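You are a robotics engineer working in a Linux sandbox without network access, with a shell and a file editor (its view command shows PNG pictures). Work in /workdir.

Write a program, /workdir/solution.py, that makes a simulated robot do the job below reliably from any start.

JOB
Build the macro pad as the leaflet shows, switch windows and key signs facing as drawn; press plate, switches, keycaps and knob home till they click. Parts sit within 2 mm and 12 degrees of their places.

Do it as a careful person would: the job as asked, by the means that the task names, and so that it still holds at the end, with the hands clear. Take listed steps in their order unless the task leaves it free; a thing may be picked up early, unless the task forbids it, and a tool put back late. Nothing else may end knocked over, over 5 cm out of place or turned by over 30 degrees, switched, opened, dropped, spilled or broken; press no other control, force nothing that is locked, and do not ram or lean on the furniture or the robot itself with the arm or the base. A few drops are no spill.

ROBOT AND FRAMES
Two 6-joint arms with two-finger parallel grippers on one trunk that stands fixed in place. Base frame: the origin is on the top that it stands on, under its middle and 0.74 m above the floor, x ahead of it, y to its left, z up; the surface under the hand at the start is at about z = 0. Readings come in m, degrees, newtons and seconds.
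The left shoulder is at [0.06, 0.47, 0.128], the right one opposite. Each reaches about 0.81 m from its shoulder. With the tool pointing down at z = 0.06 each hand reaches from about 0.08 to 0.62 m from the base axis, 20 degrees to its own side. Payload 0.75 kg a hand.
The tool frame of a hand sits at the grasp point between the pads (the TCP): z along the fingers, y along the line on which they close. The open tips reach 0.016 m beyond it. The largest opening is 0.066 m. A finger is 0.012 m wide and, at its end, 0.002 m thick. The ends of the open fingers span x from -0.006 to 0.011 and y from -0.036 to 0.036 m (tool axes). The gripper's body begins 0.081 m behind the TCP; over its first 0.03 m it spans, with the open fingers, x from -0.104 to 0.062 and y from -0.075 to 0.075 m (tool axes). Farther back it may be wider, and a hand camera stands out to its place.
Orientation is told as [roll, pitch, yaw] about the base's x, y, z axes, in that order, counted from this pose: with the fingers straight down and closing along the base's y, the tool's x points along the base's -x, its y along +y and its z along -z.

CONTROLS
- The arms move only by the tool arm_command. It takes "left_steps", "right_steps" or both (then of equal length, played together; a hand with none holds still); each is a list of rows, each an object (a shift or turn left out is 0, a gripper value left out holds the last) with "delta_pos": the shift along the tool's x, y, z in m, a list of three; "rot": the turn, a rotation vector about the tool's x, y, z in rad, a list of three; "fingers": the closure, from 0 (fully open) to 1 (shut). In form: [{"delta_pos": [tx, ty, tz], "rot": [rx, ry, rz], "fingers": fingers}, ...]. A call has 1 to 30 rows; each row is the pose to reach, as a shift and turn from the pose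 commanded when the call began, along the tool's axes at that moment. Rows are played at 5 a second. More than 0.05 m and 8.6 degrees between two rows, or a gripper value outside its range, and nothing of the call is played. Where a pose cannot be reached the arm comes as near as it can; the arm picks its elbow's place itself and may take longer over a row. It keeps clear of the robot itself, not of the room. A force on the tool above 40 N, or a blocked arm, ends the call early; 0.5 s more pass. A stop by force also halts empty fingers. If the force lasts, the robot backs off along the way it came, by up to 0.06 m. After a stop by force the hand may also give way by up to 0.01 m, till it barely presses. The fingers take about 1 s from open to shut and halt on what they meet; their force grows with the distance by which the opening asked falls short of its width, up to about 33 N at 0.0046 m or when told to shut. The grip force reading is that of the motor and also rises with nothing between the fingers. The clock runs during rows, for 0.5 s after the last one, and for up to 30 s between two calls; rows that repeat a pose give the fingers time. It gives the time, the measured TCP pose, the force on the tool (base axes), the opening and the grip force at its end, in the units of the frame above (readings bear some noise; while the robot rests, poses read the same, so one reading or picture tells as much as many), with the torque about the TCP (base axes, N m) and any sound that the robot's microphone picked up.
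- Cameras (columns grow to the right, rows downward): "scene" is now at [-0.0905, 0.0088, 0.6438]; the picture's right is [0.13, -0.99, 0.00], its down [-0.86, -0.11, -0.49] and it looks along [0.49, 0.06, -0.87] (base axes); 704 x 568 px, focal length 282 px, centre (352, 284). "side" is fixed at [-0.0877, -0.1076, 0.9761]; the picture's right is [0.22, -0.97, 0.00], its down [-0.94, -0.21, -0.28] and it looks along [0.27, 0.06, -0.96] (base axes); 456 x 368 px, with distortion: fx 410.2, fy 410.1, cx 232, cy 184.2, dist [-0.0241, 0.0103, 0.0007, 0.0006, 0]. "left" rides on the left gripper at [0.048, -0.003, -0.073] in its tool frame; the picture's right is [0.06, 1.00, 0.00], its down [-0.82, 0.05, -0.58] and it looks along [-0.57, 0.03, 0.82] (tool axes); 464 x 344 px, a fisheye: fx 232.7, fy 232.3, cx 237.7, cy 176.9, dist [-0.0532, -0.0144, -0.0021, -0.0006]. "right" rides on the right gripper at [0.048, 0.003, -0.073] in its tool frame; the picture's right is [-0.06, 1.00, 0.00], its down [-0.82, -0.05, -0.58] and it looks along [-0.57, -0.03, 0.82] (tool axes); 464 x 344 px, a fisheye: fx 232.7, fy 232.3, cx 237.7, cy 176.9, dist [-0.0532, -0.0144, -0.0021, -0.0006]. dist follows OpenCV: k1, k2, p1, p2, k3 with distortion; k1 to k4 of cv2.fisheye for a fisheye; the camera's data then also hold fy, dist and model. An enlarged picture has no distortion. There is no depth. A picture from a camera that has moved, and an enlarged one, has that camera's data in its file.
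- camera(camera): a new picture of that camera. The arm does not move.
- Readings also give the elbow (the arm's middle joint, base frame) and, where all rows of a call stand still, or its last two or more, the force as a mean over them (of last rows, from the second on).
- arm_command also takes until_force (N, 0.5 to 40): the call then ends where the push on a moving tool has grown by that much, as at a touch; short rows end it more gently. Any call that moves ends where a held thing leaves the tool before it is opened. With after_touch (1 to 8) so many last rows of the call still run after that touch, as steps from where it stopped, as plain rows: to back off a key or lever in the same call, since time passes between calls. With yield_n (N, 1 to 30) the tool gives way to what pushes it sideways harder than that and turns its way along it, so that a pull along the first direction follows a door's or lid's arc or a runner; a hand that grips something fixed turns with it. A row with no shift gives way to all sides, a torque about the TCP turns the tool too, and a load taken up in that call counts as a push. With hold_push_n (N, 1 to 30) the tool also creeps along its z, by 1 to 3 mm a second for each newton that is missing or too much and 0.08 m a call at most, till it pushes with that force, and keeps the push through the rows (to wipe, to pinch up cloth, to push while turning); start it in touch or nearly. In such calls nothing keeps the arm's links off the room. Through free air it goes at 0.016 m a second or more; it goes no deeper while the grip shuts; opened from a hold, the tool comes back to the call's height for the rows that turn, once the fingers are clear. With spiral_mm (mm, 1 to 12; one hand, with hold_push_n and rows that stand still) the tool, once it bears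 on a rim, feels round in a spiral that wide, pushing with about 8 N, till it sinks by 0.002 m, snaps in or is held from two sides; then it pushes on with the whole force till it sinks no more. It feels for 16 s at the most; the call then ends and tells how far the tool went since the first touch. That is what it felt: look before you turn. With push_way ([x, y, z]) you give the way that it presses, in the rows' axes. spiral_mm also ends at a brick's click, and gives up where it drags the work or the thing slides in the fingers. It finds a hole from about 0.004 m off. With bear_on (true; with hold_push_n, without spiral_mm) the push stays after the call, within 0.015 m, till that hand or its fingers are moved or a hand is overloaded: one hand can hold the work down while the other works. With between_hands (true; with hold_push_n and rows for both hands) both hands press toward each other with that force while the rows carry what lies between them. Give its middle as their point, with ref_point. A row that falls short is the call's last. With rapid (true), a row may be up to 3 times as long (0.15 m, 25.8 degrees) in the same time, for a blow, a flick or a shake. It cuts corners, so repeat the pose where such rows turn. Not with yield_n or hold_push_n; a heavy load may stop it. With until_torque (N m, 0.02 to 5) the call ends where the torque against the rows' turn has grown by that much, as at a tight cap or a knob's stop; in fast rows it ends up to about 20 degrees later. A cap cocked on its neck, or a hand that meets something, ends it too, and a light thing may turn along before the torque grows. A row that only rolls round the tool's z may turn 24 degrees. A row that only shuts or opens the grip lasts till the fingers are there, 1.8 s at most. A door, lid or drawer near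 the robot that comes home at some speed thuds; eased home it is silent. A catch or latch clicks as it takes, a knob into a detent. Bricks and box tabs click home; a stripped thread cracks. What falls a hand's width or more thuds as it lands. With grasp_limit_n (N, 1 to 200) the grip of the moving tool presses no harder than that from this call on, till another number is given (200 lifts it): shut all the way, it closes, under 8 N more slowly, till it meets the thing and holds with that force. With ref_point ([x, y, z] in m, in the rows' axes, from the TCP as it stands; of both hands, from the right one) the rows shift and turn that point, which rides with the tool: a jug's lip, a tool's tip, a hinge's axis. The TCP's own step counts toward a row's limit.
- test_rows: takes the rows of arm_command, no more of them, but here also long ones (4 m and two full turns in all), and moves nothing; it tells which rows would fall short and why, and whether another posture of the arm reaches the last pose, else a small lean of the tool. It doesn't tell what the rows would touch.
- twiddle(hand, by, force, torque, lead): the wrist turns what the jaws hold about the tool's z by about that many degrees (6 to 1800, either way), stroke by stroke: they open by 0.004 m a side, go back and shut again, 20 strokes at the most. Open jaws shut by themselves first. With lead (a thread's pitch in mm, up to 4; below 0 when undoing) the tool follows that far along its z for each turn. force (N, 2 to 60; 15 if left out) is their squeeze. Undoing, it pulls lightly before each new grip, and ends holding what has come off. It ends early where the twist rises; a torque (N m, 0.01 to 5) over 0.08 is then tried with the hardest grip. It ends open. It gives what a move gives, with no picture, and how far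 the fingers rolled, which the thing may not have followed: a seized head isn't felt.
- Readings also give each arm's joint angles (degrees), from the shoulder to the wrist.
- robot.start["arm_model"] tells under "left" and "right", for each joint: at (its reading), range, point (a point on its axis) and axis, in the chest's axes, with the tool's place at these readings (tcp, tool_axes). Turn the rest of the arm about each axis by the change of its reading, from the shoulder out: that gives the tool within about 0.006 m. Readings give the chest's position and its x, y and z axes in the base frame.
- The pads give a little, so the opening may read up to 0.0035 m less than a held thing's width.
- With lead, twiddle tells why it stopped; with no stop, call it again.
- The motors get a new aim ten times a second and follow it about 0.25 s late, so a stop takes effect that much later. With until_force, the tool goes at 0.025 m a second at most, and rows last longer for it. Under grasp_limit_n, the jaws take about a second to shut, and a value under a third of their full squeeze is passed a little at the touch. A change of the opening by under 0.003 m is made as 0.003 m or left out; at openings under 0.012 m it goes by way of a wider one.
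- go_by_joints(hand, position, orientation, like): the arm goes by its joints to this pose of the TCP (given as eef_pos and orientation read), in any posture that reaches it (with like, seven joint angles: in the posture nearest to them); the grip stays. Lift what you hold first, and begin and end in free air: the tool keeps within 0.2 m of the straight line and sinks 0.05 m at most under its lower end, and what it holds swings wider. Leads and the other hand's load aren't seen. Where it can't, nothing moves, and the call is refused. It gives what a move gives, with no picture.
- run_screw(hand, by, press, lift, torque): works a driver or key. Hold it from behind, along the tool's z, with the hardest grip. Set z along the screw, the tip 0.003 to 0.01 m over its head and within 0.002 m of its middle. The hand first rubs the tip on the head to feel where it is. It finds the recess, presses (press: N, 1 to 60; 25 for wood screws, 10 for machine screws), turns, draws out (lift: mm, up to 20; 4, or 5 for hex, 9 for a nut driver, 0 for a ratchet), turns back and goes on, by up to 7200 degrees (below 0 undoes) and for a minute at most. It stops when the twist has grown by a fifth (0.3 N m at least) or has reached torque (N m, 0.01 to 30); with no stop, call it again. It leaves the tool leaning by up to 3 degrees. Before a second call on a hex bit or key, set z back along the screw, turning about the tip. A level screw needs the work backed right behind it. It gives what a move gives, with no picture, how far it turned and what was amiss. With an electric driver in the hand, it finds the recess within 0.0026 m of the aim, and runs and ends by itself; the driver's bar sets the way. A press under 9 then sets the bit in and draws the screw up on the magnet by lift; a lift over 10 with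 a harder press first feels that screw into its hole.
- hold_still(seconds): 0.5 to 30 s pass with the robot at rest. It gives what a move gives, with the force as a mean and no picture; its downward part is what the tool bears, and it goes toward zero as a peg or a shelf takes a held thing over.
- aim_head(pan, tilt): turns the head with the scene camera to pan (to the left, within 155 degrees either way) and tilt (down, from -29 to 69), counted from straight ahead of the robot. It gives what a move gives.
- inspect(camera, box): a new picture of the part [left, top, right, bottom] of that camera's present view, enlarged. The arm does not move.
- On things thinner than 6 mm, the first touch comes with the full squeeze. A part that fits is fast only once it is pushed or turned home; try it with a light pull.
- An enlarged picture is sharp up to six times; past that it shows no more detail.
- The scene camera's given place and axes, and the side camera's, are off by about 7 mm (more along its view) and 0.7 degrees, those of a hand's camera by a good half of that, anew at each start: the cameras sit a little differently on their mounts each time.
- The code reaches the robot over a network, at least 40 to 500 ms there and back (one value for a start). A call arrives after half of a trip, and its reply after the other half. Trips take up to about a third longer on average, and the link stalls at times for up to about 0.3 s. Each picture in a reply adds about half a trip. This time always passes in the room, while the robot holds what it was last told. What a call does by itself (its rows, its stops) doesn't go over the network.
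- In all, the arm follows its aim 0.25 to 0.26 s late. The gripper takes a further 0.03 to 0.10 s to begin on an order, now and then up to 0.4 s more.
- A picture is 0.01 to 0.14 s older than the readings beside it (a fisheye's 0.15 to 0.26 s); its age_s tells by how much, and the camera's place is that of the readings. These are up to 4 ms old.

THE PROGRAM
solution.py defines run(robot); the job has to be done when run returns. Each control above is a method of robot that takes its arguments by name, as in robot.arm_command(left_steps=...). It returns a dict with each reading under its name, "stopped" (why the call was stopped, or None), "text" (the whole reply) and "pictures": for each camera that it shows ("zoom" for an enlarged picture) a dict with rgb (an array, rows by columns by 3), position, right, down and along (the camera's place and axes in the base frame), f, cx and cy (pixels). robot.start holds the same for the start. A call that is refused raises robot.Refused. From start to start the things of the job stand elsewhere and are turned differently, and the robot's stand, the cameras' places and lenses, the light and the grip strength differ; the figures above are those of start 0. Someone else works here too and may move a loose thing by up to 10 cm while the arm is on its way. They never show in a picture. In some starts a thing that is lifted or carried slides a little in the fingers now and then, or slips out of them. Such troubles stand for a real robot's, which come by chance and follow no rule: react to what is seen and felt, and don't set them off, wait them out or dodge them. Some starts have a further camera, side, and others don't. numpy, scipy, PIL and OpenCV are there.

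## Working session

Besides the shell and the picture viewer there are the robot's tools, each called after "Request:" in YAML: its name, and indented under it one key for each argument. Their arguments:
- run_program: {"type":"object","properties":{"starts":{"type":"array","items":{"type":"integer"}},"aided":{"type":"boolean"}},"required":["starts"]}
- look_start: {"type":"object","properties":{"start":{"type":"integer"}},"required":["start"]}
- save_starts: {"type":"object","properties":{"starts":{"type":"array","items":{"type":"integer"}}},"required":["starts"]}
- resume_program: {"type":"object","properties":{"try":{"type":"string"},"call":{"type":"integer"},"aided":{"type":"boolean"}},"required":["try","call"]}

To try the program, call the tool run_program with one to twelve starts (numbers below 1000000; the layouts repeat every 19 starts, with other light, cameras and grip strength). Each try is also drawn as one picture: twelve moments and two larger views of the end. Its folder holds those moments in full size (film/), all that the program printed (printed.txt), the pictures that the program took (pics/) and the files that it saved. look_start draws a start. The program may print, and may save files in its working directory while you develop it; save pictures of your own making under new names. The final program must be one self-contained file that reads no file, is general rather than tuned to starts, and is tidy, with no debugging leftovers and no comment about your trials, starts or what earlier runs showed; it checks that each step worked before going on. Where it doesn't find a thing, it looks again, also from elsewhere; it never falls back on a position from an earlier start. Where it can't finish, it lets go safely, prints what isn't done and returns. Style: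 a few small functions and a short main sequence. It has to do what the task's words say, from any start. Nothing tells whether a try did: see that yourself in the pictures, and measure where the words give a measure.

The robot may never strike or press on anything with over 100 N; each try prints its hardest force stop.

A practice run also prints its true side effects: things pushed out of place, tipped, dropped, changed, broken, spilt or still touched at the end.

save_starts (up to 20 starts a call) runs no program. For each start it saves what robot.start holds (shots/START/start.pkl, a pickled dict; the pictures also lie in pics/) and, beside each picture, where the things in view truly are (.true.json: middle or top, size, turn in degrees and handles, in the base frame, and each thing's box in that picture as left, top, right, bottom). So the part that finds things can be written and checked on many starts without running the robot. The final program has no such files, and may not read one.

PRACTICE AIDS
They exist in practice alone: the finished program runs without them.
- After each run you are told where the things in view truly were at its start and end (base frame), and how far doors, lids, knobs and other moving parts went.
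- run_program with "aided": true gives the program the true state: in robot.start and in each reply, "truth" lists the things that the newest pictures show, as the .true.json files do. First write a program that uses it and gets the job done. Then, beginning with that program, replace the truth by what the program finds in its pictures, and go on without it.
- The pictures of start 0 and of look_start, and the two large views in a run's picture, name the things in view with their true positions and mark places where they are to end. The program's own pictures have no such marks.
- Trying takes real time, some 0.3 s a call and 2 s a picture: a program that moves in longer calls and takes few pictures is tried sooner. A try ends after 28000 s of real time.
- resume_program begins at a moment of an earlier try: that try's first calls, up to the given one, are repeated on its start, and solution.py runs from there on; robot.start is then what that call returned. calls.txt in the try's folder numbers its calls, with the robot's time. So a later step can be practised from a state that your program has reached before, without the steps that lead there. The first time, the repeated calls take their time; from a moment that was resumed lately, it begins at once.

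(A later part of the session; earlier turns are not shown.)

```bash
cd /workdir; cat src/f_arm.py
```

```text
# ---------------------------------------------------------------- the arms

LINKS = [(Z, (0, 0, 0)), (Y, (60, 0, 300)), (Y, (0, 0, 300)), (Z, (0, 0, 0)), (Y, (0, 0, 0)), (Z, (0, 0, 200))]
LOWEST, HIGHEST = np.array([(-170, -100, 26, -170, 10, -172), (170, 67, 174, 170, 124, 172)])
DOWN, TIP = turn(180 * Y), shift(3, 0, 16.5)
LOOK, HIGH, LEAN, WALL = 30, 55, 42, 645
SAG, PLAY, SOFTNESS = np.array([(0, -1, -.3, 0, 0, 0), (.15, .7, .35, .2, .2, .2), (1, 1, 1, 3, 3, 3)])
DRIFT, NOISE = np.diag([0, 0, 0, .05, .05, .2, .8, .8, .6]) ** 2, np.diag([.2, .2, .5, .8, .5, .2]) ** 2


class Trouble(Exception):
    """A step did not work out."""


def tool_pose(q):
    """The tool as seen from the shoulder."""
    T = np.eye(4)
    for a, (axis, link) in zip(q, LINKS):
        T = T @ turn(a * axis) @ shift(link)
    return T


def posture(T):
    """Joint angles for a tool pose, or for the nearest one within the arm's length."""
    x, y, z = T[:3, 3] - 200 * T[:3, 2]
    upper, far, slant = np.hypot(60, 300), np.clip(length([x, y, z]), 70, 603), np.arctan2(np.hypot(x, y), z)
    swivel = np.arctan2(y, x)
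    shoulder = slant - np.arccos((far ** 2 + 60 ** 2) / (2 * upper * far)) - np.arctan2(60, 300)
    forearm = slant + np.arccos((far ** 2 - 60 ** 2) / (600 * far))
    W = Rotation.from_euler("ZY", (swivel, forearm)).as_matrix().T @ T[:3, :3]
    return np.degrees([swivel, shoulder, forearm - shoulder,
                       np.arctan2(W[1, 2], W[0, 2]), np.arccos(W[2, 2].clip(-1, 1)), np.arctan2(W[2, 1], -W[2, 0])])


@lru_cache(None)
def fingers(opening, step=1):
    """Both fingers in the tip frame: the tool's axes, midway between the fingertips."""
    blade = slab((-5.07, 5.07), (0, 1.64), [0]) + slab((-31.7, 19.7), (7.4, 40.2), [-80])
    knuckle = slab((0, 23), (10, 34), (-57, -80))
    return Model([("black", np.add(corners, [0, opening / 2, 0]) * [1, side, 1])
                  for corners in (blade, knuckle) for side in (-1, 1)], step)


@lru_cache(None)
def hand_points(opening):
    """Points on the fingers and, with a margin, on the gripper's body, camera and wrist."""
    points = fingers(opening, 2.5).points
    return np.vstack([points[points[:, 2] > -36], slab(np.linspace(-112, 64, 9), np.linspace(-80, 80, 8), (-93, -135)),
                      slab((25, 50, 75), (-30, 0, 30), (-74, -125)), disc(90, *range(-160, -281, -30), n=8)])


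def back(T, distance):
    return T @ shift(0, 0, -distance)


def raised(T):
    """The pose lifted till the hand could swing down over all things."""
    return shift(Z * max(0, HIGH + 216 - back(T, 216)[2, 3])) @ T


def hand_at(point, yaw=0, lean=0):
    return shift(point) @ turn(Z * yaw) @ turn(Y * lean) @ DOWN


def leaning(T):
    return angle(T[:3, 2], -Z)


def righted(T, lean=0):
    """The pose turned about the tip till the hand leans by no more than that."""
    return shift(T[:3, 3]) @ turn(unit(np.cross(T[:3, 2], -Z)) * max(0, leaning(T) - lean)) @ frame(T[:3, :3])


def clearance(poses, opening, things, most=6):
    """The least distance between the hand, in any of these poses, and the things."""
    points = np.vstack([carry(T, hand_points(round(opening))) for T in poses])
    return min((model.distance(carry(inv(P), points), most).min() for model, P in things), default=most)


class Arm:
    """One arm with its camera. Poses are those of the tip frame in the pad frame."""

    def __init__(self, robot, hand, clicks):
        self.robot, self.hand, self.clicks, self.reply, self.base = robot, hand, clicks, robot.start, np.eye(4)
        self.shoulder = shift(1000 * np.add(robot.start["chest position"], robot.start["arm_model"][hand]["point"][1]))
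        self.lens = robot.start["pictures"][hand]
        self.eye = inv(self.shoulder @ tool_pose(self.q) @ TIP) @ camera_pose(self.lens)
        self.errors, self.doubt = np.zeros(9), np.diag([1.5, 1, 1, 3, 3, 4, 10, 10, 4]) ** 2
        self.aim, self.sag, self.held = self.q, SAG.copy(), None

    tip = property(lambda self: self.tip_at(self.errors))
    opening = property(lambda self: 1000 * self.reply[self.hand + "_gripper_width"])
    force = property(lambda self: np.array(self.reply[self.hand + "_ft_force"]))  #D

    @property
    def q(self):
        turned = frame(Rotation.from_euler("xyz", self.reply[self.hand + "_orientation"], degrees=True).as_matrix())
        return posture(inv(self.shoulder) @ shift(1000 * np.array(self.reply[self.hand + "_eef_pos"])) @ turned @ DOWN)

    def tip_at(self, errors):
        return shift(errors[6:]) @ self.base @ self.shoulder @ tool_pose(self.q + errors[:6]) @ TIP

    def joints(self, goal):
        return posture(inv(shift(self.errors[6:]) @ self.base @ self.shoulder) @ goal @ inv(TIP)) - self.errors[:6]

    def leeway(self, goal):
        """About how many degrees the arm stays off its joint limits, its own foot, the trunk and the wall."""
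        q, shoulder = self.joints(goal), self.base @ self.shoulder
        elbow, wrist = carry(shoulder @ turn(Z * q[0]) @ turn(Y * q[1]), 300 * Z), (back(goal, 216) - shoulder)[:2, 3]
        gaps = np.array([length(wrist) - 160, max(440 - abs(wrist[0]), wrist[1] + 20), WALL - elbow[0]])
        return min(*(q - LOWEST), *(HIGHEST - q), *gaps / 4)

    def learn(self, seen, point):
        """Take in the pose at which the pad appears, as joint offsets and a shift of the base."""
        def near(T):
            return twist(shift(-point) @ T @ shift(point))
        H = np.array([near(self.tip_at(self.errors + e) @ inv(self.tip)) for e in np.eye(9)]).T
        self.doubt = self.doubt + DRIFT
        gain = self.doubt @ H.T @ np.linalg.inv(H @ self.doubt @ H.T + NOISE)
        self.errors, self.doubt = self.errors + gain @ near(inv(seen)), self.doubt - gain @ H @ self.doubt

    def look(self, point, width):
        """An enlarged picture of about that many mm round a point, taken at rest, since pictures come late."""
        self.order(self.robot.hold_still, self.aim, seconds=.5)
        camera, lens = self.tip @ self.eye, self.lens
        ray = carry(inv(camera), point)
        off = np.radians(angle(ray, Z))
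        off *= np.polyval([*lens["dist"][::-1], 1], off ** 2)
        half = np.clip(lens["f"] * width / 2 / length(ray), 39, 165)
        centre = np.clip(off * lens["f"] * unit(ray[:2]) + [lens["cx"], lens["cy"]], half + 1,
                         np.array(lens["rgb"].shape[1::-1]) - half - 1)
        reply = self.robot.inspect(camera=self.hand, box=np.r_[centre - half, centre + half].tolist())
        note(self, reply, camera)  #D
        return View(reply["pictures"]["zoom"], camera)

    def own(self):
        """The fingers and what they hold, as things."""
        return [(fingers(round(self.opening)), self.tip)] + ([(self.held.model, self.tip @ self.held.pose)] if self.held else [])

    def find_fingers(self):
        """Correct the camera's place on the hand by the look of the open fingers; tells whether they were seen."""
        view = self.look(self.tip[:3, 3], 90)
        guesses = [shift(view.pose[:3, 2] * d) @ self.tip for d in range(-20, 21, 4)]
        seen, score = view.seek(fingers(round(self.opening, 1)), guesses, 12, reaches=(6, 4, 2, 1, .5), slack=(5, .01))
        print('    fingers', twist(inv(self.tip) @ seen)[:3], '%.2f' % score)  #D
        if score > .6:
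            self.eye = inv(seen) @ view.pose
        return score > .6

    def order(self, control, aim, **arguments):
        """Call a control that sends the joints to that aim; tells whether it was stopped."""
        self.reply = control(**arguments)
        for sound in re.findall("snap|pop", "".join(re.findall("heard.*", self.reply["text"]))):
            self.clicks[:] = [sound] if sound == "snap" else []
        self.aim = self.q + self.sag if self.reply["stopped"] or aim is None else aim
        return bool(self.reply["stopped"])

    def rows(self, aim, rows, **options):
        return self.order(self.robot.arm_command, aim, **{self.hand + "_steps": rows}, **options)

    def glide(self, aim, force):
        """Go in a straight line to these joint angles, or till the hand meets that force."""
        step = twist(inv(tool_pose(self.aim)) @ tool_pose(aim))
        return self.rows(aim, [{"delta_pos": (v[:3] / 1000).tolist(), "rot": np.radians(v[3:]).tolist()}
                               for v in np.linspace(0, step, min(31, 3 + int(length(step) / 6)))[1:]], until_force=force)

    def send(self, aim):
        """Go to these angles by the joints; if that is refused, in shorter stages or else in a straight line."""
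        T = self.shoulder @ tool_pose(aim)
        like = np.insert(aim * ([-1, 1, 1, -1, 1, -1] if self.hand == "left" else 1), 2, 0)
        try:
            return self.order(self.robot.go_by_joints, aim, hand=self.hand, position=(T[:3, 3] / 1000).tolist(), like=like.tolist(),
                              orientation=Rotation.from_matrix((T @ DOWN)[:3, :3]).as_euler("xyz", degrees=True).tolist())
        except self.robot.Refused:
            if np.abs(aim - self.aim).max() > 50:
                return self.send((self.aim + aim) / 2) or self.send(aim)
            return self.glide(aim, 20)

    def aim_for(self, goal):
        """Joint aims that make up for the friction on the way to the goal."""
        q = self.joints(goal)
        way = np.sign(q - self.q) * (np.abs(q - self.q) > .03)
        return np.where(way, q + self.sag + way * PLAY, self.aim), way

    def miss(self, goal):
        """How far the tip is from a pose, where height and turns count for less."""
        return length(twist(inv(goal) @ self.tip) * [1, 1, .4, .3, .3, .3])

    def move(self, goal):
        """Go to a pose through free air."""
        start, (aim, way) = self.aim, self.aim_for(goal)
        if self.send(aim):
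            if "blocked" in (why := self.reply["stopped"]):
                self.glide(start, 20)
            raise Trouble(why)
        self.sag = (self.sag + .4 * np.abs(way) * (aim - self.q - way * PLAY - self.sag)).clip(SAG - .6, SAG + .6)

    def settle(self, goal, within):
        """Come down to a pose, again and again till the tip is within about so many mm of it."""
        for count in range(12):
            self.move(back(goal, 4))
            self.move(goal)
            if self.miss(goal) < within + .04 * count:
                break
            if self.miss(goal) > 3 and count > 1:
                print('      unsettled', self.hand, twist(inv(goal) @ self.tip), self.joints(goal), self.q, self.aim)  #D
                raise Trouble("the hand does not get there")
        print('      settled', count + 1, twist(inv(goal) @ self.tip))  #D

    def clear(self, T):
        """The pose lifted and drawn away from the leaflet and the trunk, where the hand can turn freely."""
        return shift(0, np.clip(T[1, 3], self.base[1, 3] + 150, 60) - T[1, 3], 0) @ raised(T)

    def travel(self, goal):
        """Up, across and down."""
        if self.miss(goal) > 15:
            start, end = self.clear(self.tip), self.clear(goal)
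            way = (start - end)[:3, 3]
            for T in (raised(self.tip), start, shift(way / 2 * (length(way) > 250)) @ end, end, raised(goal)):
                if self.miss(T) > 8 and self.leeway(T) > 0:
                    self.move(T)
        self.move(goal)

    def way_out(self, T):
        """Poses on the way from this one to where the hand can turn freely."""
        return [T, *np.linspace(raised(T), self.clear(T), 3)]

    def can(self, goal, spare=3):
        return all(self.leeway(T) > spare for T in (goal, back(goal, LOOK), self.clear(back(goal, LOOK))))

    def reach(self, goal, force):
        """Go straight on to a pose, or till the hand meets that force; tells whether it met something."""
        return self.glide(self.aim_for(goal)[0], force)

    def lower(self, goal):
        """Come down till what is held rests. The joints' friction can feign a touch, so each stage is tried twice."""
        for height, force in ((11, 12), (11, 12), (-6, 3), (-6, 7)):
            if (self.tip - goal)[2, 3] > max(height, 0) + 3:
                self.reach(shift(height * Z) @ goal, force)

    def push(self, force, **options):
        """Press straight down. The soft joints give way at a slant, so the aim goes along that slant."""
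        levers = np.array([(self.tip_at(self.errors + e) - self.tip)[:3, 3] for e in np.eye(9)[:6]])
        way = -unit(levers[:, 2] * SOFTNESS @ levers) @ self.tip[:3, :3]
        if force <= 30:
            self.rows(None, [{}] * 10, hold_push_n=force, push_way=way.tolist(), **options)
        else:
            self.rows(None, [{"delta_pos": (way * far).tolist()} for far in np.linspace(.002, .04, 20)], until_force=force)

    def grip(self, opening):
        self.rows(self.aim, [{"fingers": float(1 - min(opening / 66, 1))}] * 2)
```

```bash
cd /workdir; cat src/g_bench.py
```

```text
# ---------------------------------------------------------------- what is on the table

STEPS = [("board", shift(0, 0, -5)), ("plate", ORIGIN),
         *((SWITCHES[i // 4], shift(*key, 0)) for i, key in enumerate(KEYS.values())),
         *((colour + " cap", shift(*key, 6.5)) for colour, key in KEYS.items()), ("knob", shift(*SHAFT, 3))]
# For each kind of part: where it is gripped, its width there and the sides it is gripped from; how high over
# its seat it first touches and how high it sits before the click; where the fingertips press it.
Kind = namedtuple("Kind", "centre width yaws entry loose top")
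KINDS = {"board": Kind((*SHAFT, 10), 6, range(0, 360, 90), 9, 0, None),
         "plate": Kind((0, 0, -2.3), 50, (0, 180), 16, 2, (-8, 10, 0)),
         "switch": Kind((0, 0, .4), 15.6, range(0, 360, 90), 8, .8, (0, 0, 10.3)),
         "cap": Kind((0, 0, 2.8), 18, range(0, 360, 90), 5, 1, (0, 0, 10.8)),
         "knob": Kind((0, 0, 7), 18, range(0, 360, 30), 12, 1, (0, 0, 15.1))}
Grip = namedtuple("Grip", "cost arm pose opening rough", defaults=[None] * 4)


def kind(name):
    return KINDS[name.split()[-1]]


@lru_cache(None)
def face_poses(name):
    """Tip frames, counted from the part, that close on two of its opposite faces."""
    return [back(hand_at(kind(name).centre, yaw, lean), -1 - 2 * abs(np.sin(np.radians(lean))))
            for yaw in kind(name).yaws for lean in (range(-180, 180, 6) if name in SMALL else [0])]


def rough_poses(part):
    """Tip frames, counted from the part, that close on it anyhow: good enough to get it out of a corner."""
    if part.name == "plate":
        return [shift(x, 0, z) @ pose for x, z, pose in product(range(-60, 61, 20), (0, 1.2), face_poses("plate"))]
    return [inv(part.pose) @ hand_at(part.middle - 2.5 * Z, yaw, lean)
            for yaw, lean in product(range(0, 360, 15), range(-36, 37, 12)) if part.name in SMALL]


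def detour(part):
    """What a rough grip costs."""
    return 140 + angle(part.pose[:3, 2], Z)


class Bench:
    """The robot and all that it knows of the table, in the pad frame."""

    def __init__(self, robot):
        self.robot, self.clicks = robot, []
        self.arms = [Arm(robot, hand, self.clicks) for hand in ("left", "right")]
        self.built, self.loose, self.fixed, self.pad = [], [], [], Model(case_solids(), 1.2)
        self.lost, self.tried, self.dice = [], [], np.random.default_rng(0)

    wanted = property(lambda self: list(dict(STEPS[len(self.built):])))
    ground = property(lambda self: [(GROUND, ORIGIN), (self.pad, ORIGIN)])
    standing = property(lambda self: self.fixed + [(self.pad, ORIGIN)])

    def add(self, name, seat):
        self.built, self.lost, self.tried = self.built + [Part(name, seat, 1)], [], []
        self.pad = Model(self.pad.solids + placed(MODELS[name].solids, seat), 1.2)

    def park(self, but=None):
        for arm in self.arms:
            goal = arm.base @ arm.shoulder @ hand_at((270, 0, 90))
            if arm is not but and arm.miss(goal) > 30:
                arm.move(raised(arm.tip))
                if self.fixed and arm.leeway(arm.clear(arm.tip)) > 0:
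                    arm.move(arm.clear(arm.tip))
                arm.move(goal)

    def overview(self):
        """One sharp picture of the table, put together from enlarged ones."""
        self.park()
        tiles = [self.robot.inspect(camera="scene", box=[u, v, u + 141, v + 114])["pictures"]["zoom"]
                 for v in (196, 306, 416) for u in (148, 282, 416)]
        centres = np.array([(tile["cx"], tile["cy"]) for tile in tiles])
        offsets = centres.max(0) - centres
        rgb = np.zeros((*(offsets.max(0)[::-1] + tiles[0]["rgb"].shape[:2]).astype(int), 3), "u1")
        for tile, offset in zip(tiles, offsets):
            cv2.warpAffine(tile["rgb"], np.c_[np.eye(2), offset], rgb.shape[1::-1], rgb, borderMode=cv2.BORDER_TRANSPARENT)
        return dict(tiles[0], rgb=rgb)

    def find_case(self):
        """Fix the pad frame by the case on its mat, and find the leaflet."""
        for pan, tilt in ((0, 60), (8, 57), (-8, 63)):
            self.robot.aim_head(pan=pan, tilt=tilt)
            picture = self.overview()
            view = View(picture, camera_pose(picture))
            jig, score = view.seek(JIG, [shift(240, 50, -TABLE) @ turn(-90 * Z)], 150, reaches=(12, 6, 3, 2, 1.5))
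            print('jig', twist(jig), score)  #D
            if score > .5:
                break
        else:
            raise Trouble("the case is not found")
        self.head = inv(jig) @ view.pose
        base = inv(shift(*jig[:2, 3], -TABLE) @ swing(jig[:3, 2], Z) @ frame(jig[:3, :3]))
        for arm in self.arms:
            arm.base = base
        whole = View(self.robot.camera(camera="scene")["pictures"]["scene"], self.head)
        guesses = [shift(x, 205, TABLE + 3) @ turn(Z * a) for x in (-60, 40, 140) for a in range(-12, 13, 4)]
        leaflet, _ = whole.seek(LEAFLET, guesses, 70, reaches=(20, 10, 6, 5), slack=(50, 50, 1, 1, 1, 10))
        self.fixed = [(GROUND, ORIGIN), (LEAFLET, leaflet), (STAND, base)]
        self.survey(picture)

    def calibrate(self, arm):
        """Look at the empty case from several sides, to learn the arm's errors."""
        self.park(but=arm)
        known, looks = arm.find_fingers(), 0
        for yaw, lean in ((0, 25), (55, 25), (-55, 25), (0, 0), (90, 0), (180, 0)):
            T = turn(Z * 180 * (arm.hand == "left")) @ hand_at((25, 0, 80), yaw, lean)
            if arm.leeway(T) > 0:
                arm.move(T)
                known = known or arm.find_fingers()
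                looks += known and self.see_jig(arm)
        if looks < 2:
            raise Trouble(f"the {arm.hand} hand's camera does not show its fingers and the case")

    def see_jig(self, arm):
        """Learn from one look at the case on its mat; tells whether it was seen."""
        guesses = [arm.tip @ inv(arm.tip_at(e)) for e in self.dice.multivariate_normal(arm.errors, arm.doubt, 30)]
        view, spread = arm.look(0 * Z, 200), np.mean([length(T[:3, 3]) for T in guesses])
        guesses = [shift(view.pose[:3, 2] * (T[:3, 3] @ view.pose[:3, 2])) @ frame(T[:3, :3]) for T in guesses]
        seen, score = view.seek(JIG, guesses, 8 + 1.3 * spread, arm.own(), 6, reaches=(5, 4, 3, 2, 1, .6))
        show(view, 'jig %.2f' % score, (JIG, seen, arm.own()))  #D
        print('    jig', twist(seen), '%.2f' % score)  #D
        if score > .55:
            arm.learn(seen, 0 * Z)
        return score > .55

    def locate(self, arm, point, others=()):
        """Look at the pad, and learn from it where the hand is; gives the view."""
        others = [*others, *arm.own(), self.fixed[0]]
        for reach in (4, 10):
            view = arm.look(point, 130 if len(self.built) > 1 else 170)
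            seen, score = view.seek(self.pad, [ORIGIN], reach, others, reaches=(1.5, 1, .6, .4), slack=(1, 1, .5, .05, .05, .5))
            show(view, 'pad %.2f' % score, (self.pad, seen, others))  #D
            print('   ', CALLS[0], 'pad', twist(seen)[[0, 1, 2, 5]], '%.2f' % score)  #D
            if score > .4:
                arm.learn(seen, point)
                view.pose = inv(seen) @ view.pose
                return view
        raise Trouble("the pad is not seen")

    def survey(self, picture=None):
        """Find all loose parts anew with the head's camera."""
        view = View(picture or self.overview(), self.head)
        plan, self.loose = Plan(view, (-350, 450), (-310, 220), MAT + 5), []
        plan.hide(self.fixed)
        for name in (name for name in FLAT if name in self.wanted):
            self.loose.append(plan.flat_part(name))
            plan.hide([self.loose[-1].thing])
        plan.hide([(self.pad, ORIGIN)])
        for part in plan.small_parts([name for name in self.wanted if name in SMALL], self.ground):
            self.loose.append(Part(part.name, rested(view, *part.thing, self.ground), part.score))
        print('survey', *('%s %.2f %s;' % (p.name, p.score, p.middle[:2].round()) for p in self.loose if p.score > .3))  #D

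    def hover(self, point, height):
        """Hold an open hand over a point, turned as it may; gives the arm, if there is room for one."""
        for lean, arm, yaw in product((0, 20, -20, 35), self.arms, self.dice.permutation(range(0, 360, 45))):
            T = back(hand_at(point, yaw, lean), height)
            if arm.can(T) and clearance(arm.way_out(T), 66, self.standing, 15) > 12:
                self.park(but=arm)
                if arm.opening < 60:
                    arm.grip(66)
                arm.travel(T)
                return arm

    def scan(self, name, point, expected):
        """Find anew, with a hand's camera, what lies round a point; gives the parts of that name."""
        height, width = (115, 220) if name in FLAT else (45, 120)
        if not (arm := self.hover(point, height)):
            return []
        view, others = arm.look(point, width), arm.own()
        plan = Plan(view, *np.add.outer(point[:2], (-width / 2, width / 2)), point[2])
        plan.hide(others)
        if name in FLAT:
            self.loose = [part for part in self.loose if part.name != name]
            plan.hide([self.fixed[0], *(part.thing for part in self.loose if part.name in FLAT)])
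            found = [plan.flat_part(name, others)] + ([refit(view, expected, 15, others)] if expected else [])
            found = [part for part in [best(found)] if part.score > .6]
        else:
            plan.hide(self.fixed)
            if (np.abs(point[:2]) < (85, 32)).all():
                cells = [point + (x, y, 0) for x in range(-30, 31, 15) for y in range(-30, 31, 15)]
                found = plan.small_parts([name], self.ground, others + [(self.pad, shift(-3 * Z))], 25, cells)
            else:
                found = plan.small_parts(self.wanted, self.ground, others, 10, [point], expected)
            found = [part for part in found if part.score > .33 and all(length(part.middle - other.middle) > 7 for other in self.built[2:])]
            found = [Part(part.name, rested(view, *part.thing, self.ground), part.score) for part in found]
            found = [part for part in found if length(part.middle - point) < 50]
            self.loose = [part for part in self.loose if length(part.middle - point) > 30
                          and all(length(part.middle - other.middle) > 14 for other in found)]
        show(view, ' '.join('%s %.2f' % (p.name[:5], p.score) for p in found), *((*p.thing, others) for p in found))  #D
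        print('   ', CALLS[0], arm.hand, 'scan', point.round(), *('%s %.2f %s t%.0f;' % (p.name, p.score, p.middle.round(), angle(p.pose[:3, 2], Z)) for p in found))  #D
        self.loose += found
        return [part for part in found if part.name == name and part.score > SURE]

    def look_again(self, arm, part):
        """The part as the hand's camera sees it from close by."""
        view, others = arm.look(part.middle, 140 if part.name in FLAT else 55), arm.own()
        if part.name in FLAT:
            seen = refit(view, part, 10, others + self.ground)
        else:
            seen = recognise(view, part.middle, [part.name], self.ground, others, part)
        show(view, 'again %.2f' % seen.score, (*seen.thing, others))  #D
        print('   ', CALLS[0], 'again', twist(inv(part.pose) @ seen.pose), '%.2f' % seen.score, 't%.0f' % angle(seen.pose[:3, 2], Z))  #D
        if seen.score < (.6 if part.name in FLAT else .3):
            raise Trouble("it is not where it was seen")
        return seen

    def strain(self, arm, name, grip, seat):
        """How awkward it is to seat a part that is held like this; from 50 on it needs another grip."""
        T = shift(2 * Z) @ seat @ grip
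        if leaning(grip) > 20 or not arm.can(T, 0):
            return 100
        return 20 * max(0, 1 - clearance([T], kind(name).width + 3, self.standing)) + 5 * max(0, 12 - arm.leeway(T))

    def grips(self, part, seat, rough=False):
        """The grips that the arms can take on a part; one that needs no second grip is far cheaper."""
        opening = kind(part.name).width + (16 if rough else 8)
        near = [other.thing for other in self.loose if 11 < length(other.middle - part.middle) < 110]
        for pose in rough_poses(part) if rough else face_poses(part.name):
            T = part.pose @ pose
            arms = [arm for arm in self.arms if leaning(T) < LEAN + 2 and arm.can(T, 0)
                    and (part.name != "plate" or arm.can(PLATE_REST @ pose))]
            path = arms and [T, back(T, 12), *arms[0].way_out(back(T, LOOK))]
            if arms and (room := clearance(path, opening, self.standing)) > -1.5:
                risk = (.3 * leaning(T) + 25 * max(0, 1 - room, 2 - clearance(path[:3], opening, near))
                        + 60 * sum(length(twist(inv(T) @ other)) < 15 for other in self.tried))
                for arm in arms:
                    strain = 0 if rough else self.strain(arm, part.name, pose, seat)
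                    effort = detour(part) if rough else leaning(pose) + (strain if strain < 35 else 100)
                    way = 3 * max(0, 10 - arm.leeway(T)) + min(.2 * arm.miss(path[2]), 10)
                    yield Grip(risk + effort + way, arm, pose, opening, rough)

    def choose_grip(self, part, seat):
        """The cheapest grip; its cost is infinite if there is none."""
        options = [Grip(np.inf), *self.grips(part, seat)]
        if all(grip.cost > detour(part) for grip in options):
            options += self.grips(part, seat, rough=True)
        return min(options, key=lambda grip: grip.cost)

    def leads(self, name, seat):
        """Points to look at for a part, with what is expected there: where it was lost or seen, then all over."""
        def named():
            parts = [part for part in self.loose if part.name == name and (part.score > SURE or name in FLAT)]
            parts.sort(key=lambda part: min(self.choose_grip(part, seat).cost, 400) - 100 * part.score)
            return [(part.middle, part) for part in parts]
        while self.lost:
            yield self.lost.pop(0), None
        yield from 2 * named()
        self.survey()
        yield from named()
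        unclear = [part for part in self.loose if name in SMALL and (part.score < .5 or part.name == "knob")]
        yield from ((part.middle, None) for part in sorted(unclear, key=lambda part: -part.score))
        step = 70 if name in SMALL else 140
        for point in sorted(product(range(-280, 421, step), range(-280, 141, step)), key=length):
            yield self.under(point), None

    def under(self, point):
        """Where the middle of a part would be that lay under this point."""
        return np.r_[point[:2], heights(np.array([point]), self.ground) + 6]

    def free_spots(self):
        """Points where the ground is level and empty all round, the nearest to the case first."""
        cells = np.stack(np.meshgrid(np.arange(-280, 350, 5), np.arange(-220, 170, 5), [0.]), -1)[:, :, 0]
        things = self.standing + [other.thing for other in self.loose]
        level = cells[..., 2] = heights(cells.reshape(-1, 3), things).reshape(cells.shape[:2])
        ring = cv2.getStructuringElement(cv2.MORPH_ELLIPSE, (13, 13))
        free = (cv2.morphologyEx(level, cv2.MORPH_GRADIENT, ring) < .5) & (level < MAT + 1)
        return sorted(cells[::4, ::4][free[::4, ::4]], key=length)
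```

```bash
cd /workdir; cat src/h_job.py
```

```text
# ---------------------------------------------------------------- the job


def find(bench, name, seat):
    """The handiest part of that name that a hand's camera sees."""
    for lead in bench.leads(name, seat):
        costs = {part: bench.choose_grip(part, seat).cost for part in bench.scan(name, *lead)}
        if min(costs.values(), default=np.inf) < np.inf:
            return min(costs, key=costs.get)
    raise Trouble("it is nowhere within reach")


def fits(arm, name):
    """Whether the shut fingers stand as far apart as that part is wide."""
    return -3.5 < arm.opening - kind(name).width < 1.5


def check_grip(bench, arm):
    """Make sure that the hand still holds its part, and see how the part sits in it."""
    (hand, (model, T)), name = arm.own(), arm.held.name
    if not fits(arm, name):
        said(arm, 'bad opening')  #D
        raise Trouble("the fingers do not hold it")
    view = arm.look(carry(T, model.middle), 120 if name in FLAT else 40)
    seen = refit(view, Part(name, T, 1), 5, [hand, *bench.ground])
    show(view, 'held %.2f' % seen.score, (*seen.thing, [hand]))  #D
    print('   ', CALLS[0], 'held', twist(inv(T) @ seen.pose), '%.2f' % seen.score, 'w %.1f' % arm.opening)  #D
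    if seen.score < (.6 if name in FLAT else SURE):
        raise Trouble("it is not seen in the fingers")
    arm.held.pose = inv(arm.tip) @ seen.pose


def approach(bench, part, seat):
    """Bring a hand before a part, till a close look confirms the grip; gives the grip and the part as seen."""
    for count in range(4):
        grip = bench.choose_grip(part, seat)
        if not (arm := grip.arm):
            raise Trouble("it cannot be gripped where it lies")
        goal = part.pose @ grip.pose
        print('   ', CALLS[0], 'grip', '%.0f' % grip.cost, arm.hand, 'rough' * grip.rough, 'lean %.0f in part %.0f' % (leaning(goal), leaning(grip.pose)))  #D
        if count and arm.miss(back(goal, LOOK)) < 10:
            break
        bench.park(but=arm)
        arm.grip(grip.opening)
        arm.travel(back(goal, LOOK))
        bench.tried.append(goal)
        seen = bench.look_again(arm, part)
        bench.tried.pop()
        part.pose = shift(-Z * np.clip(drop(*seen.thing, bench.ground), -4, 4) * (part.name in SMALL)) @ seen.pose
    return grip, seen


def pick(bench, part, seat):
    """Take up a part; gives the grip."""
    grip, seen = approach(bench, part, seat)
    arm, goal = grip.arm, seen.pose @ grip.pose
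    if abs(arm.opening - grip.opening) > 3:
        arm.grip(grip.opening)
    bench.tried.append(goal)
    arm.settle(back(goal, 10), 1)
    if all(arm.reach(back(goal, 2.5), 8) for _ in range(2)):
        said(arm, 'blocked')  #D
        raise Trouble("something is in the fingers' way")
    arm.move(goal)
    for deeper in (0, 1, 2):
        if (short := -(inv(goal) @ arm.tip)[2, 3]) > .7:
            arm.move(back(goal, -deeper - short / 2))
    print('    miss', twist(inv(goal) @ arm.tip)[:3], arm.force)  #D
    arm.grip(0)
    if not (arm.opening > 6 if grip.rough else fits(arm, part.name)):
        said(arm, 'bad grip')  #D
        arm.grip(grip.opening)
        raise Trouble("the fingers do not close on it")
    bench.loose.remove(part)
    arm.held = Part(part.name, inv(arm.tip) @ seen.pose, 1)
    arm.held.pose[1, 3] -= carry(arm.held.pose, kind(part.name).centre)[1]
    arm.move(shift(25 * Z) @ arm.tip)
    if not grip.rough:
        check_grip(bench, arm)
    return grip


def let_go(arm):
    """Ease off, open the fingers a little and draw them back."""
    arm.send(arm.aim)
    arm.grip(max(kind(arm.held.name).width, arm.opening) + 4)
    arm.held = None
    arm.move(back(arm.tip, 25))


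def resting_place(bench, arm, seat):
    """A hand pose that puts a flat part back, and a small one on a free spot, as upright as may be."""
    held, options = arm.held, []
    if held.name in FLAT:
        return PLATE_REST @ inv(held.pose) if held.name == "plate" else bench.tried[-1]
    for spot, yaw in product(bench.free_spots(), bench.dice.permutation(range(0, 360, 45))):
        T = righted(shift(spot) @ turn(Z * yaw) @ inv(held.pose), LEAN - 2)
        points = np.vstack([carry(held.pose, held.model.corners), hand_points(round(arm.opening + 6)) - 1.5 * Z])
        T = shift(Z * (spot[2] - carry(T, points)[:, 2].min())) @ T
        if arm.can(T, 8) and arm.leeway(raised(T)) > 3 and clearance([shift(4 * Z) @ T], arm.opening + 6, bench.standing) > 2:
            grips = bench.grips(toppled(Part(held.name, T @ held.pose, 1)), seat)
            options.append((min((grip.cost for grip in grips), default=np.inf), T))
            if len(options) == 10:
                break
    if not options:
        raise Trouble("there is no free spot for it")
    return min(options, key=lambda option: option[0])[1]


def set_down(bench, arm, seat):
    """Put the held part down, to take it anew."""
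    goal = resting_place(bench, arm, seat)
    part = toppled(Part(arm.held.name, goal @ arm.held.pose, 1))
    print('   ', CALLS[0], 'set down', twist(part.pose), 'tilt %.0f' % angle(part.pose[:3, 2], Z))  #D
    arm.travel(raised(goal))
    if arm.miss(raised(goal)) > 12:
        raise Trouble("the hand does not get to the free spot")
    arm.lower(goal)
    said(arm, 'landed'); print('    miss', twist(inv(goal) @ arm.tip)[:3])  #D
    bench.loose.append(part)
    let_go(arm)


def fetch(bench, name, seat):
    """Take up a part, and take it anew till it is held so that it can go to its seat; gives the arm."""
    for _ in range(6):
        grip = pick(bench, find(bench, name, seat), seat)
        if not grip.rough and bench.strain(grip.arm, name, inv(grip.arm.held.pose), seat) < 50:
            return grip.arm
        set_down(bench, grip.arm, seat)
    raise Trouble("it cannot be gripped the right way")


def insert(bench, arm, seat):
    """Lower the held part into its seat."""
    def over(height):
        return shift(Z * height) @ seat @ inv(arm.held.pose)

    def height():
        return (arm.tip @ arm.held.pose - seat)[2, 3] - part.loose

    def arrived():
        fingers_on_plate = name in SWITCHES and arm.tip[2, 3] < 1
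        return bench.clicks or height() < (3 if fingers_on_plate else 1.5)
    name, part = arm.held.name, kind(arm.held.name)
    arm.travel(over(part.entry + 25))
    for _ in range(4):
        if name in FLAT:  # it hides the case, which is therefore looked at from beside
            arm.move(over(part.entry + 25))
            arm.move(shift(-60 * np.sign(arm.tip[1, 0]) * Y) @ over(part.entry + 25))
            bench.locate(arm, seat[:3, 3])
            arm.move(over(part.entry + 25))
        arm.move(over(part.entry + 8))
        check_grip(bench, arm)
        if bench.strain(arm, name, inv(arm.held.pose), seat) > 70:
            raise Trouble("it has shifted in the fingers")
        if name in SMALL:
            bench.locate(arm, seat[:3, 3])
        arm.settle(over(part.entry + 2), .5)
        arm.reach(over(-3), 4)
        said(arm, 'reach'); where(arm, seat)  #D
        if not arrived() and (height() < 8 or name in SMALL):
            arm.push(8, spiral_mm=2)
            said(arm, 'spiral'); where(arm, seat)  #D
        if arrived():
            if not bench.clicks:
                arm.push(12)
                said(arm, 'push'); where(arm, seat)  #D
            bench.lost = [bench.under(seat[:3, 3])]
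            return let_go(arm)
    raise Trouble("it does not go in")


def in_seat(bench, arm, name, seat):
    """Whether a look shows the part in its seat, be it pressed home or not."""
    model, guess = MODELS[name], shift(Z * kind(name).loose * (not bench.clicks)) @ seat
    view, others = bench.locate(arm, seat[:3, 3], [(model, guess)]), arm.own() + [(bench.pad, ORIGIN)]
    T, score = view.seek(model, [guess], 3, others, slack=(1, 2))
    off = length(carry(T, model.corners) - carry(guess, model.corners)).max()
    show(view, 'seat %.2f' % score, (model, T, others))  #D
    print('   ', CALLS[0], 'seated', twist(inv(guess) @ T), 'off %.1f' % off, '%.2f' % score, 'clicks', len(bench.clicks))  #D
    return score > .55 and off < (6 if name in FLAT else 3)


def press_home(arm, top):
    """Press on a point of the pad with shut fingers, harder and harder till it clicks."""
    goal = shift(top) @ frame(righted(arm.tip)[:3, :3])
    if arm.leeway(goal) < 8:
        raise Trouble("it is too far off for this hand to press")
    arm.move(back(goal, 15))
    arm.grip(0)
    arm.settle(back(goal, 6), .7)
    arm.reach(back(goal, -4), 4)
    said(arm, 'touch')  #D
    for force in (14, 21, 28, 36):
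        if not arm.clicks:
            arm.push(force)
            said(arm, 'press %d' % force)  #D
    arm.move(back(goal, 25))


def recover(bench, seat):
    """Lift the hands out of the work; put down what they still hold, or note where it fell."""
    for arm in bench.arms:
        if arm.tip[2, 3] < HIGH - 15:
            arm.move(back(arm.tip, 15))
        if arm.held:
            arm.grip(0)
            if arm.opening > 1.2:
                set_down(bench, arm, seat)
            else:
                near = [(x, 0) for x in (-55, 0, 55) if length(arm.tip[:2, 3] - (x, 0)) < 120 and arm.held.name in SMALL]
                arm.held, bench.lost = None, [bench.under(point) for point in (arm.tip[:3, 3], *near)]


def install(bench, name, seat):
    """Fit one part; after any trouble, go on from what a new look shows."""
    top, presses = kind(name).top, 0
    bench.clicks.clear()
    for attempt in range(12):
        print('=== step', len(bench.built), name, 'attempt', attempt, 'call', CALLS[0])  #D
        try:
            recover(bench, seat)
            arm = any(length(point - seat[:3, 3]) < 25 for point in bench.lost) and bench.hover(seat[:3, 3], 35)
            if not (arm and in_seat(bench, arm, name, seat)):
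                arm = fetch(bench, name, seat)
                bench.clicks.clear()
                insert(bench, arm, seat)
                if not (in_seat(bench, arm, name, seat) or bench.clicks):
                    raise Trouble("it is not in its seat")
            if top and not bench.clicks:
                press_home(arm, carry(seat, top))
                presses += 1
                if not bench.clicks and presses < 3:
                    raise Trouble("it has not clicked")
                if not bench.clicks:
                    print(f"Not done for sure: the {name} is in its seat, but no click was heard")
            return bench.add(name, seat)
        except (Trouble, bench.robot.Refused) as trouble:
            print(f"{name}: {trouble}")
    raise Trouble(f"the {name} could not be fitted")


def withdraw(bench):
    """Lower whatever is still held till it touches, let go of it, and take the hands away."""
    for arm in bench.arms:
        if arm.held:
            arm.lower(frame(arm.tip[:3, :3], bench.under(arm.tip[:3, 3])))
            let_go(arm)
    bench.park()


def run(robot):
    bench = Bench(robot)
    try:
        bench.find_case()
        for arm in reversed(bench.arms):
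            bench.calibrate(arm)
        for name, seat in STEPS:
            checkpoint(bench)  #D
            install(bench, name, seat)
    except (Trouble, robot.Refused) as trouble:
        print(f"Not done: {trouble}. Still to be fitted: {', '.join(bench.wanted)}")
    try:
        withdraw(bench)
    except (Trouble, robot.Refused) as trouble:
        print(f"Not done: the hands are not clear: {trouble}")
```

```bash
cd /workdir; cat tools/mk.sh tools/final.sh tools/tail.py tools/dev.py tools/ed.py; cat /tmp/v2.py; cat tools/sum.py
```

```text
#!/bin/bash
# mk.sh ["args of main"] : development build
cd /workdir; cat src/*.py tools/tail.py > solution.py; echo "def run(robot): main(robot${1:+,$1})" >> solution.py; python3 -m pyflakes solution.py 2>/dev/null | grep -v "redefin\|unused"; python3 -c "import solution"
#!/bin/bash
cd /workdir; cat src/*.py | grep -v '#D$' > solution.py; python3 -m pyflakes solution.py; python3 -c "import solution"; wc solution.py; awk 'length>125' solution.py | wc -l

# ================= development tail
import pickle, time, os, glob
np.set_printoptions(precision=2,suppress=True,linewidth=170)
import builtins
def print(*a,**k):
    with open('log.txt','a') as f: builtins.print(*a,file=f)
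    if a and isinstance(a[0],str) and a[0].startswith(('Not done','Done','Ended')): builtins.print(*a)
NOTES={}; CALLS=[0]; CAP=[1e9,19]
class Cap(Exception): pass
class Counted:
    def __init__(s,robot): s.r=robot; s.start=robot.start; s.Refused=robot.Refused
    def __getattr__(s,k):
        f=getattr(s.r,k)
        def g(**kw):
            CALLS[0]+=1
            if CALLS[0]>CAP[0]: CAP[0]=1e9; raise Cap()
            try: r=f(**kw)
            except s.Refused as e: print("   REFUSED",CALLS[0],k,str(e)[:60],np.array(kw.get("position",0)),np.array(kw.get("orientation",0))); CALLS[0]-=1; raise
            st=r.get('stopped') or ''
            if st and 'as much as was asked' not in st: print('   STOP',CALLS[0],k,st.split(';')[0][:110])
            for l in r.get('text','').split('\n'):
                if 'heard' in l: print('   HEARD',CALLS[0],l[:100])
            return r
        return g
def draw(view,things,s=1):
    im=cv2.resize((255*np.clip(view.soft@np.linalg.inv(OPPONENT),0,1)**1.6).astype('u1'),None,fx=s,fy=s,interpolation=cv2.INTER_CUBIC)
    for (m,t,oth),col in zip(things,[(0,255,0),(255,0,255),(0,255,255),(255,255,0)]*19):
        Q,n,c=view.outline(m,t,oth); uv=view.pixels(carry(t,Q))
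        for u in uv:
            u=np.round((u+.5)*s-.5).astype(int); im[max(u[1],0):u[1]+1,max(u[0],0):u[0]+2]=col
    return im
def show(view,label,*things):
    im=draw(view,[(t[0],t[1],t[2] if len(t)>2 else ()) for t in things]); cv2.putText(im,f'{CALLS[0]} {label}',(3,14),0,.5,(255,255,0),1)
    n=CALLS[0]; k=len(glob.glob(f'v{n:04d}*.jpg'))
    cv2.imwrite(f'v{n:04d}_{k}.jpg',im[...,::-1],[1,90])
def note(A,reply,camera):
    NOTES[CALLS[0]]=dict(hand=A.hand,pose=camera,tip=A.tip,opening=A.opening,held=A.held and (A.held.name,A.held.pose),truth=reply.get('truth'))
    pickle.dump(NOTES,open('notes.pkl','wb'))
def said(A,label=''):
    t=A.reply['text']; print('   ',CALLS[0],label,'tip',A.tip[:3,3],'F',A.force,'w %.1f'%A.opening,'t %.0f'%A.reply['time_s'],(A.reply['stopped'] or '').replace('the force on the tool changed by as much as was asked','F')[:50],*[l[:200] for l in t.split('\n') if not l.startswith(('left_','right_','time_s','chest','head','stopped','stops')) and 'joints allow' not in l and 'heard' not in l])
def truth(B,what):
    r=B.robot.camera(camera='scene'); print('    truth',[(t['name'],t['centre'],t['yaw'],t['tilt'],t['foot_top_z']) for t in r.get('truth',[]) if what in t['name']])
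def where(A,seat): print('    part off',twist(inv(seat)@A.tip@A.held.pose))
def checkpoint(B):
    if len(B.built)==CAP[1]<19: CAP[1]=19; raise Cap()
    d={k:v for k,v in B.__dict__.items() if k not in('robot','arms','loose','fixed','pad','built')}
    d['_arms']=[{k:v for k,v in A.__dict__.items() if k not in('robot','held')}|{'held':A.held and A.held.__dict__} for A in B.arms]
    for a in d['_arms']: a['reply']={k:v for k,v in a['reply'].items() if k!='pictures'}; a['lens']=dict(a['lens'],rgb=np.zeros((344,464,0)))
    d['built']=[(p.name,p.pose) for p in B.built]; d['_loose']=[p.__dict__ for p in B.loose]; d['_fixed']=[t[1] for t in B.fixed]; d['_n']=CALLS[0]
    pickle.dump(d,open(f'state{CALLS[0]:04d}.pkl','wb')); print('== checkpoint',CALLS[0],'built',len(B.built),'cpu %.0f'%time.process_time())
def restore(robot,run,n):
    d=pickle.load(open(glob.glob(f'/workdir/runs/{run}*/state{n:04d}.pkl')[0],'rb')); B=Bench.__new__(Bench); B.lost=[]; B.tried=[]; B.robot=robot; CALLS[0]=d.pop('_n'); B.arms=[]
    for a in d.pop('_arms'):
        A=Arm.__new__(Arm); A.__dict__.update(a); A.robot=robot; A.held=A.held and Part(**A.held); B.arms.append(A)
    B.loose=[Part(**p) for p in d.pop('_loose')]; B.fixed=list(zip((GROUND,LEAFLET,STAND),d.pop('_fixed')))
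    built=d.pop('built'); B.clicks=[]; B.__dict__.update(d); lost,tried=B.lost,B.tried
    for A in B.arms: A.clicks=B.clicks
    B.built=[]; B.pad=Model(case_solids(),1.2)
    for name,seat in built: B.add(name,seat)
    B.lost,B.tried=lost,tried
    return B

def finale(B):
    print('Done' if len(B.built)==19 else 'Ended',len(B.built),'calls',CALLS[0],'cpu %.0f'%time.process_time())
    u,v=View(B.robot.camera(camera='scene')['pictures']['scene'],B.head).pixels(0*Z)
    cv2.imwrite('end.png',B.robot.inspect(camera='scene',box=[u-55,v-44,u+55,v+44])['pictures']['zoom']['rgb'][180:380,:,::-1])
def drops(B,places):
    name,seat=STEPS[len(B.built)]
    for x,y,h,yaw in places:
        for attempt in range(5):
            print('=== step',len(B.built),name,'attempt',attempt,'call',CALLS[0])
            try:
                recover(B,seat); arm=fetch(B,name,seat); arm.travel(shift(x,y,h)@turn(Z*yaw)@inv(arm.held.pose))
                print('>>> DROP',x,y,h,yaw,CALLS[0]); arm.grip(66); B.robot.hold_still(seconds=1); truth(B,name); B.tried=[]; break
            except Trouble as e: print(f'{name}: {e}')
_run=run
def main(robot,run=None,n=None,last=19,first=(),cap=3000,drop={}):
    global Bench
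    CAP[:]=cap,last
    if run:
        B=restore(Counted(robot),run,n); k=len(B.built); STEPS[k:]=[STEPS[i] for i in first]+[s for i,s in enumerate(STEPS) if i>=k and i not in first]
        try:
            for name,seat in STEPS[k:]: checkpoint(B); drops(B,drop.get(len(B.built),())); install(B,name,seat)
        except (Trouble,Cap) as e: print('Not done',e)
        withdraw(B)
    else:
        kept=[]; init=Bench.__init__
        Bench.__init__=lambda s,r:(init(s,r),kept.append(s))[0]
        try: _run(Counted(robot))
        except Cap: withdraw(kept[0])
        B=kept[0]
    CAP[:]=1e9,19; checkpoint(B); finale(B)
import sys,pickle,time,glob; sys.path.insert(0,'/workdir/tools')
for f in sorted(glob.glob('/workdir/src/*.py')): exec(compile(open(f).read(),f,'exec'))
from pics import pic, load, mont
from PIL import Image
np.set_printoptions(precision=2,suppress=True,linewidth=170)
def draw(view,model,T,others=(),s=2,crop=230,more=()):
    im=cv2.resize((255*np.clip(view.soft@np.linalg.inv(OPPONENT),0,1)**1.4).astype('u1'),None,fx=s,fy=s,interpolation=cv2.INTER_CUBIC)
    for m,t,col in [*[(m,t,(255,0,255)) for m,t in more],(model,T,(0,255,0))]:
        Q,n,c=view.outline(m,t,[o for o in others if o[0] is not m]); uv=view.pixels(carry(t,Q))
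        for u in uv:
            u=np.round((u+.5)*s-.5).astype(int); im[max(u[1],0):u[1]+2,max(u[0],0):u[0]+2]=col
    if crop:
        c=np.clip((view.pixels(carry(T,model.middle))*s).astype(int),0,(view.size*s).astype(int)); r=crop
        im=cv2.copyMakeBorder(im,r,r,r,r,0)[c[1]:c[1]+2*r,c[0]:c[0]+2*r]
    return im
def tune(build,par,data,free,deltas=(.3,.15,.07),**kw):
    """data: list of [view,key,T,others]"""
    def score(p,keep=False):
        tot=0; Ms={}
        for i,d in enumerate(data):
            if d[1] not in Ms: Ms[d[1]]=build(d[1],p)
            T,q=d[0].fit(Ms[d[1]],d[2],d[3] if len(d)>3 else (),reaches=(.5,),**kw); tot+=q
            if keep:d[2]=T
        return tot/len(data)
    for dl in deltas:
        score(par,True); best=score(par)
        for k in free:
            for s in(1,-1):
                moved=False
                for _ in range(5):
                    p=dict(par); p[k]=round(p[k]+s*dl,2); q=score(p)
                    if q>best+1e-4: best=q; par.update(p); moved=True
                    else: break
                if moved: break
        print(dl,round(best,3),{k:par[k] for k in free},flush=True)
    score(par,True)
from sv import survey as _sv
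def bench(n):
    """mosaic view in the pad frame, truth in the pad frame, log"""
    p,t,L=_sv(n); v=View(p,inv(pickle.load(open('/workdir/tools/J.pkl','rb'))[n]))
    c=np.array([x for x in t if 'plate' in x['name']][0]['centre'])*1000-[60,195,0]
    pad=shift(c[0],c[1],29.5)@turn(-90*Z)
    for x in t: x['p']=carry(inv(pad),1000*np.array(x['centre']))
    return v,t,L,pad
@lru_cache(None)
def _shots(d):
    calls=[int(l.split()[0]) for l in open(d+'/calls.txt') if l.split()[3] in('inspect','camera')]
    fs=sorted((f for f in glob.glob(d+'/pics/*.png') if not f.split('/')[-1].startswith('000_')),key=lambda f:int(f.split('/')[-1].split('_')[0]))
    return dict(zip(calls[::-1],fs[::-1]))
def shot(d,n): return load(_shots(d)[n])
def looks(d):
    N=pickle.load(open(d+'/notes.pkl','rb')); S=pickle.load(open(sorted(glob.glob(d+'/state*.pkl'))[0],'rb'))
    fixed=list(zip((GROUND,LEAFLET,STAND),S['_fixed']))
    for n,x in N.items():
        x['n']=n; x['dir']=d; x['fixed']=fixed; x['S']=S
        x['own']=[(fingers(round(x['opening'])),x['tip'])]+([(MODELS[x['held'][0]],x['tip']@x['held'][1])] if x['held'] else [])
    return list(N.values())
def viewof(x): return View(shot(x['dir'],x['n']),x['pose'])
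def true_parts(x,truth=None):
    """truth in the pad frame; needs the plate still on its rests in the first note"""
    if 'padT' not in x['S']:
        N=pickle.load(open(x['dir']+'/notes.pkl','rb'))
        c=np.array([t for y in N.values() for t in y['truth'] if 'plate' in t['name']][0]['centre'])*1000-[60,195,0]
        x['S']['padT']=shift(c[0],c[1],29.5)@turn(-90*Z)
    return [(t['name'].replace('pad ','').replace('keycap','cap'),carry(inv(x['S']['padT']),1000*np.array(t['centre'])),t['tilt']) for t in truth or x['truth']]
def crop(v,p,mm=20,size=160):
    im=(255*np.clip(v.soft@np.linalg.inv(OPPONENT),0,1)**1.6).astype('u1'); r=int(mm*v.f/v.depth(p)); c=v.pixels(p).astype(int).clip(0,v.size)
    return cv2.resize(cv2.copyMakeBorder(im,r,r,r,r,0)[c[1]:c[1]+2*r,c[0]:c[0]+2*r],(size,size),interpolation=cv2.INTER_CUBIC)
def mosaic(d,first=None):
    S=_shots(d); ns=sorted(S); ns=[n for n in ns if n>=(first or 0)][:6]; tiles=[load(S[n]) for n in ns]
    centres = np.array([(tile["cx"], tile["cy"]) for tile in tiles]); offsets = centres.max(0) - centres
    rgb = np.zeros((*(offsets.max(0)[::-1] + tiles[0]["rgb"].shape[:2]).astype(int), 3), "u1")
    for tile, offset in zip(tiles, offsets):
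        cv2.warpAffine(tile["rgb"], np.c_[np.eye(2), offset], rgb.shape[1::-1], rgb, borderMode=cv2.BORDER_TRANSPARENT)
    return dict(tiles[0], rgb=rgb)
def sub(f,a,b):
    f='/workdir/src/'+f.removesuffix('.py')+'.py'; s=open(f).read(); assert s.count(a)==1,(f,s.count(a),a); open(f,'w').write(s.replace(a,b))
def between(f,a,b,new):
    """replace from the start of a up to (not including) b; b None = to the end"""
    f='/workdir/src/'+f.removesuffix('.py')+'.py'; s=open(f).read(); assert s.count(a)==1,(f,s.count(a),a); i=s.index(a); j=len(s) if b is None else s.index(b,i+len(a)); open(f,'w').write(s[:i]+new+s[j:])
import sys,glob,cv2
sys.path.insert(0,'/workdir/tools')
from mont import mont
ims=[];names=[]
for a in sys.argv[3:]:
    r,s,*ns=a.split(':')
    for n in ns:
        for f in sorted(glob.glob('/workdir/runs/%03d_start%s/v%04d*.jpg'%(int(r),s,int(n)))): ims.append(cv2.resize(cv2.imread(f)[...,::-1],(464,464))); names.append(' '*30+s)
mont(ims,n=int(sys.argv[1]),scale=float(sys.argv[2]),names=names)
import sys,glob,re,numpy as np
from collections import defaultdict
S=defaultdict(list)
for d in sorted(glob.glob('/workdir/runs/%03d_*'%int(sys.argv[1]))):
    try: L=open(d+'/log.txt').read().split('\n')
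    except OSError: print(d,'no log'); continue
    ev=[]; step=0; name=''; n=defaultdict(int); heard=False
    for l in L:
        w=l.split()
        if l.startswith('=== step'): step=int(w[2]); name=l.split('attempt')[0].split()[-1]; call=w[-1]; name='white' if 'white' in l else name
        elif re.match(r'^(\w+ )?(board|plate|switch|cap|knob): ',l): ev.append(f'{step}:{l.split(": ",1)[1][:60]}@{last}')
        elif w and w[0] in('STOP','REFUSED') and 'sank and bears' not in l: ev.append(f'{step}:{w[0]}@{w[1]} '+re.sub(r'.*hand\): ','',l)[:50].strip())
        elif w and w[0]=='HEARD':
            if 'snap' not in l: ev.append(f'{step}:{" ".join(w[2:])}@{w[1]}')
            else: heard=True
        elif l.startswith('survey'): n['survey']+=1
        elif len(w)>2 and w[0].isdigit():
            last=w[0]
            if heard: S['click '+name].append(w[1]+(w[2] if w[1]=='press' else '')); heard=False
            if w[1] in('set','spiral','blocked'): n[w[1]]+=1
            if w[2]=='scan': n['scan']+=1
            m=re.search(r'\] (?:off (\S+) )?(-?\d\.\d\d)',l)
            if w[1] in('held','again','pad','seated') and m:
                S[w[1]+' '+name].append(float(m[2]))
                if m[1]: S['off '+name].append(float(m[1]))
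        elif w and w[0]=='settled': S['settle'].append(int(w[1]))
    print(d.split('start')[1],[l for l in L if l.startswith(('Done','Not done','Ended'))] or 'CRASH step %d'%step,dict(n))
    for e in ev[:int(sys.argv[2]) if len(sys.argv)>2 else 8]: print('     ',e)
    if len(ev)>8: print('      ...',len(ev))
if len(sys.argv)>3: sys.exit()
for k in sorted(S):
    v=S[k]
    if isinstance(v[0],str): print(k,{x:v.count(x) for x in sorted(set(v))})
    else: print(k,len(v),np.percentile(v,[0,5,50,95,100]).round(2))
```

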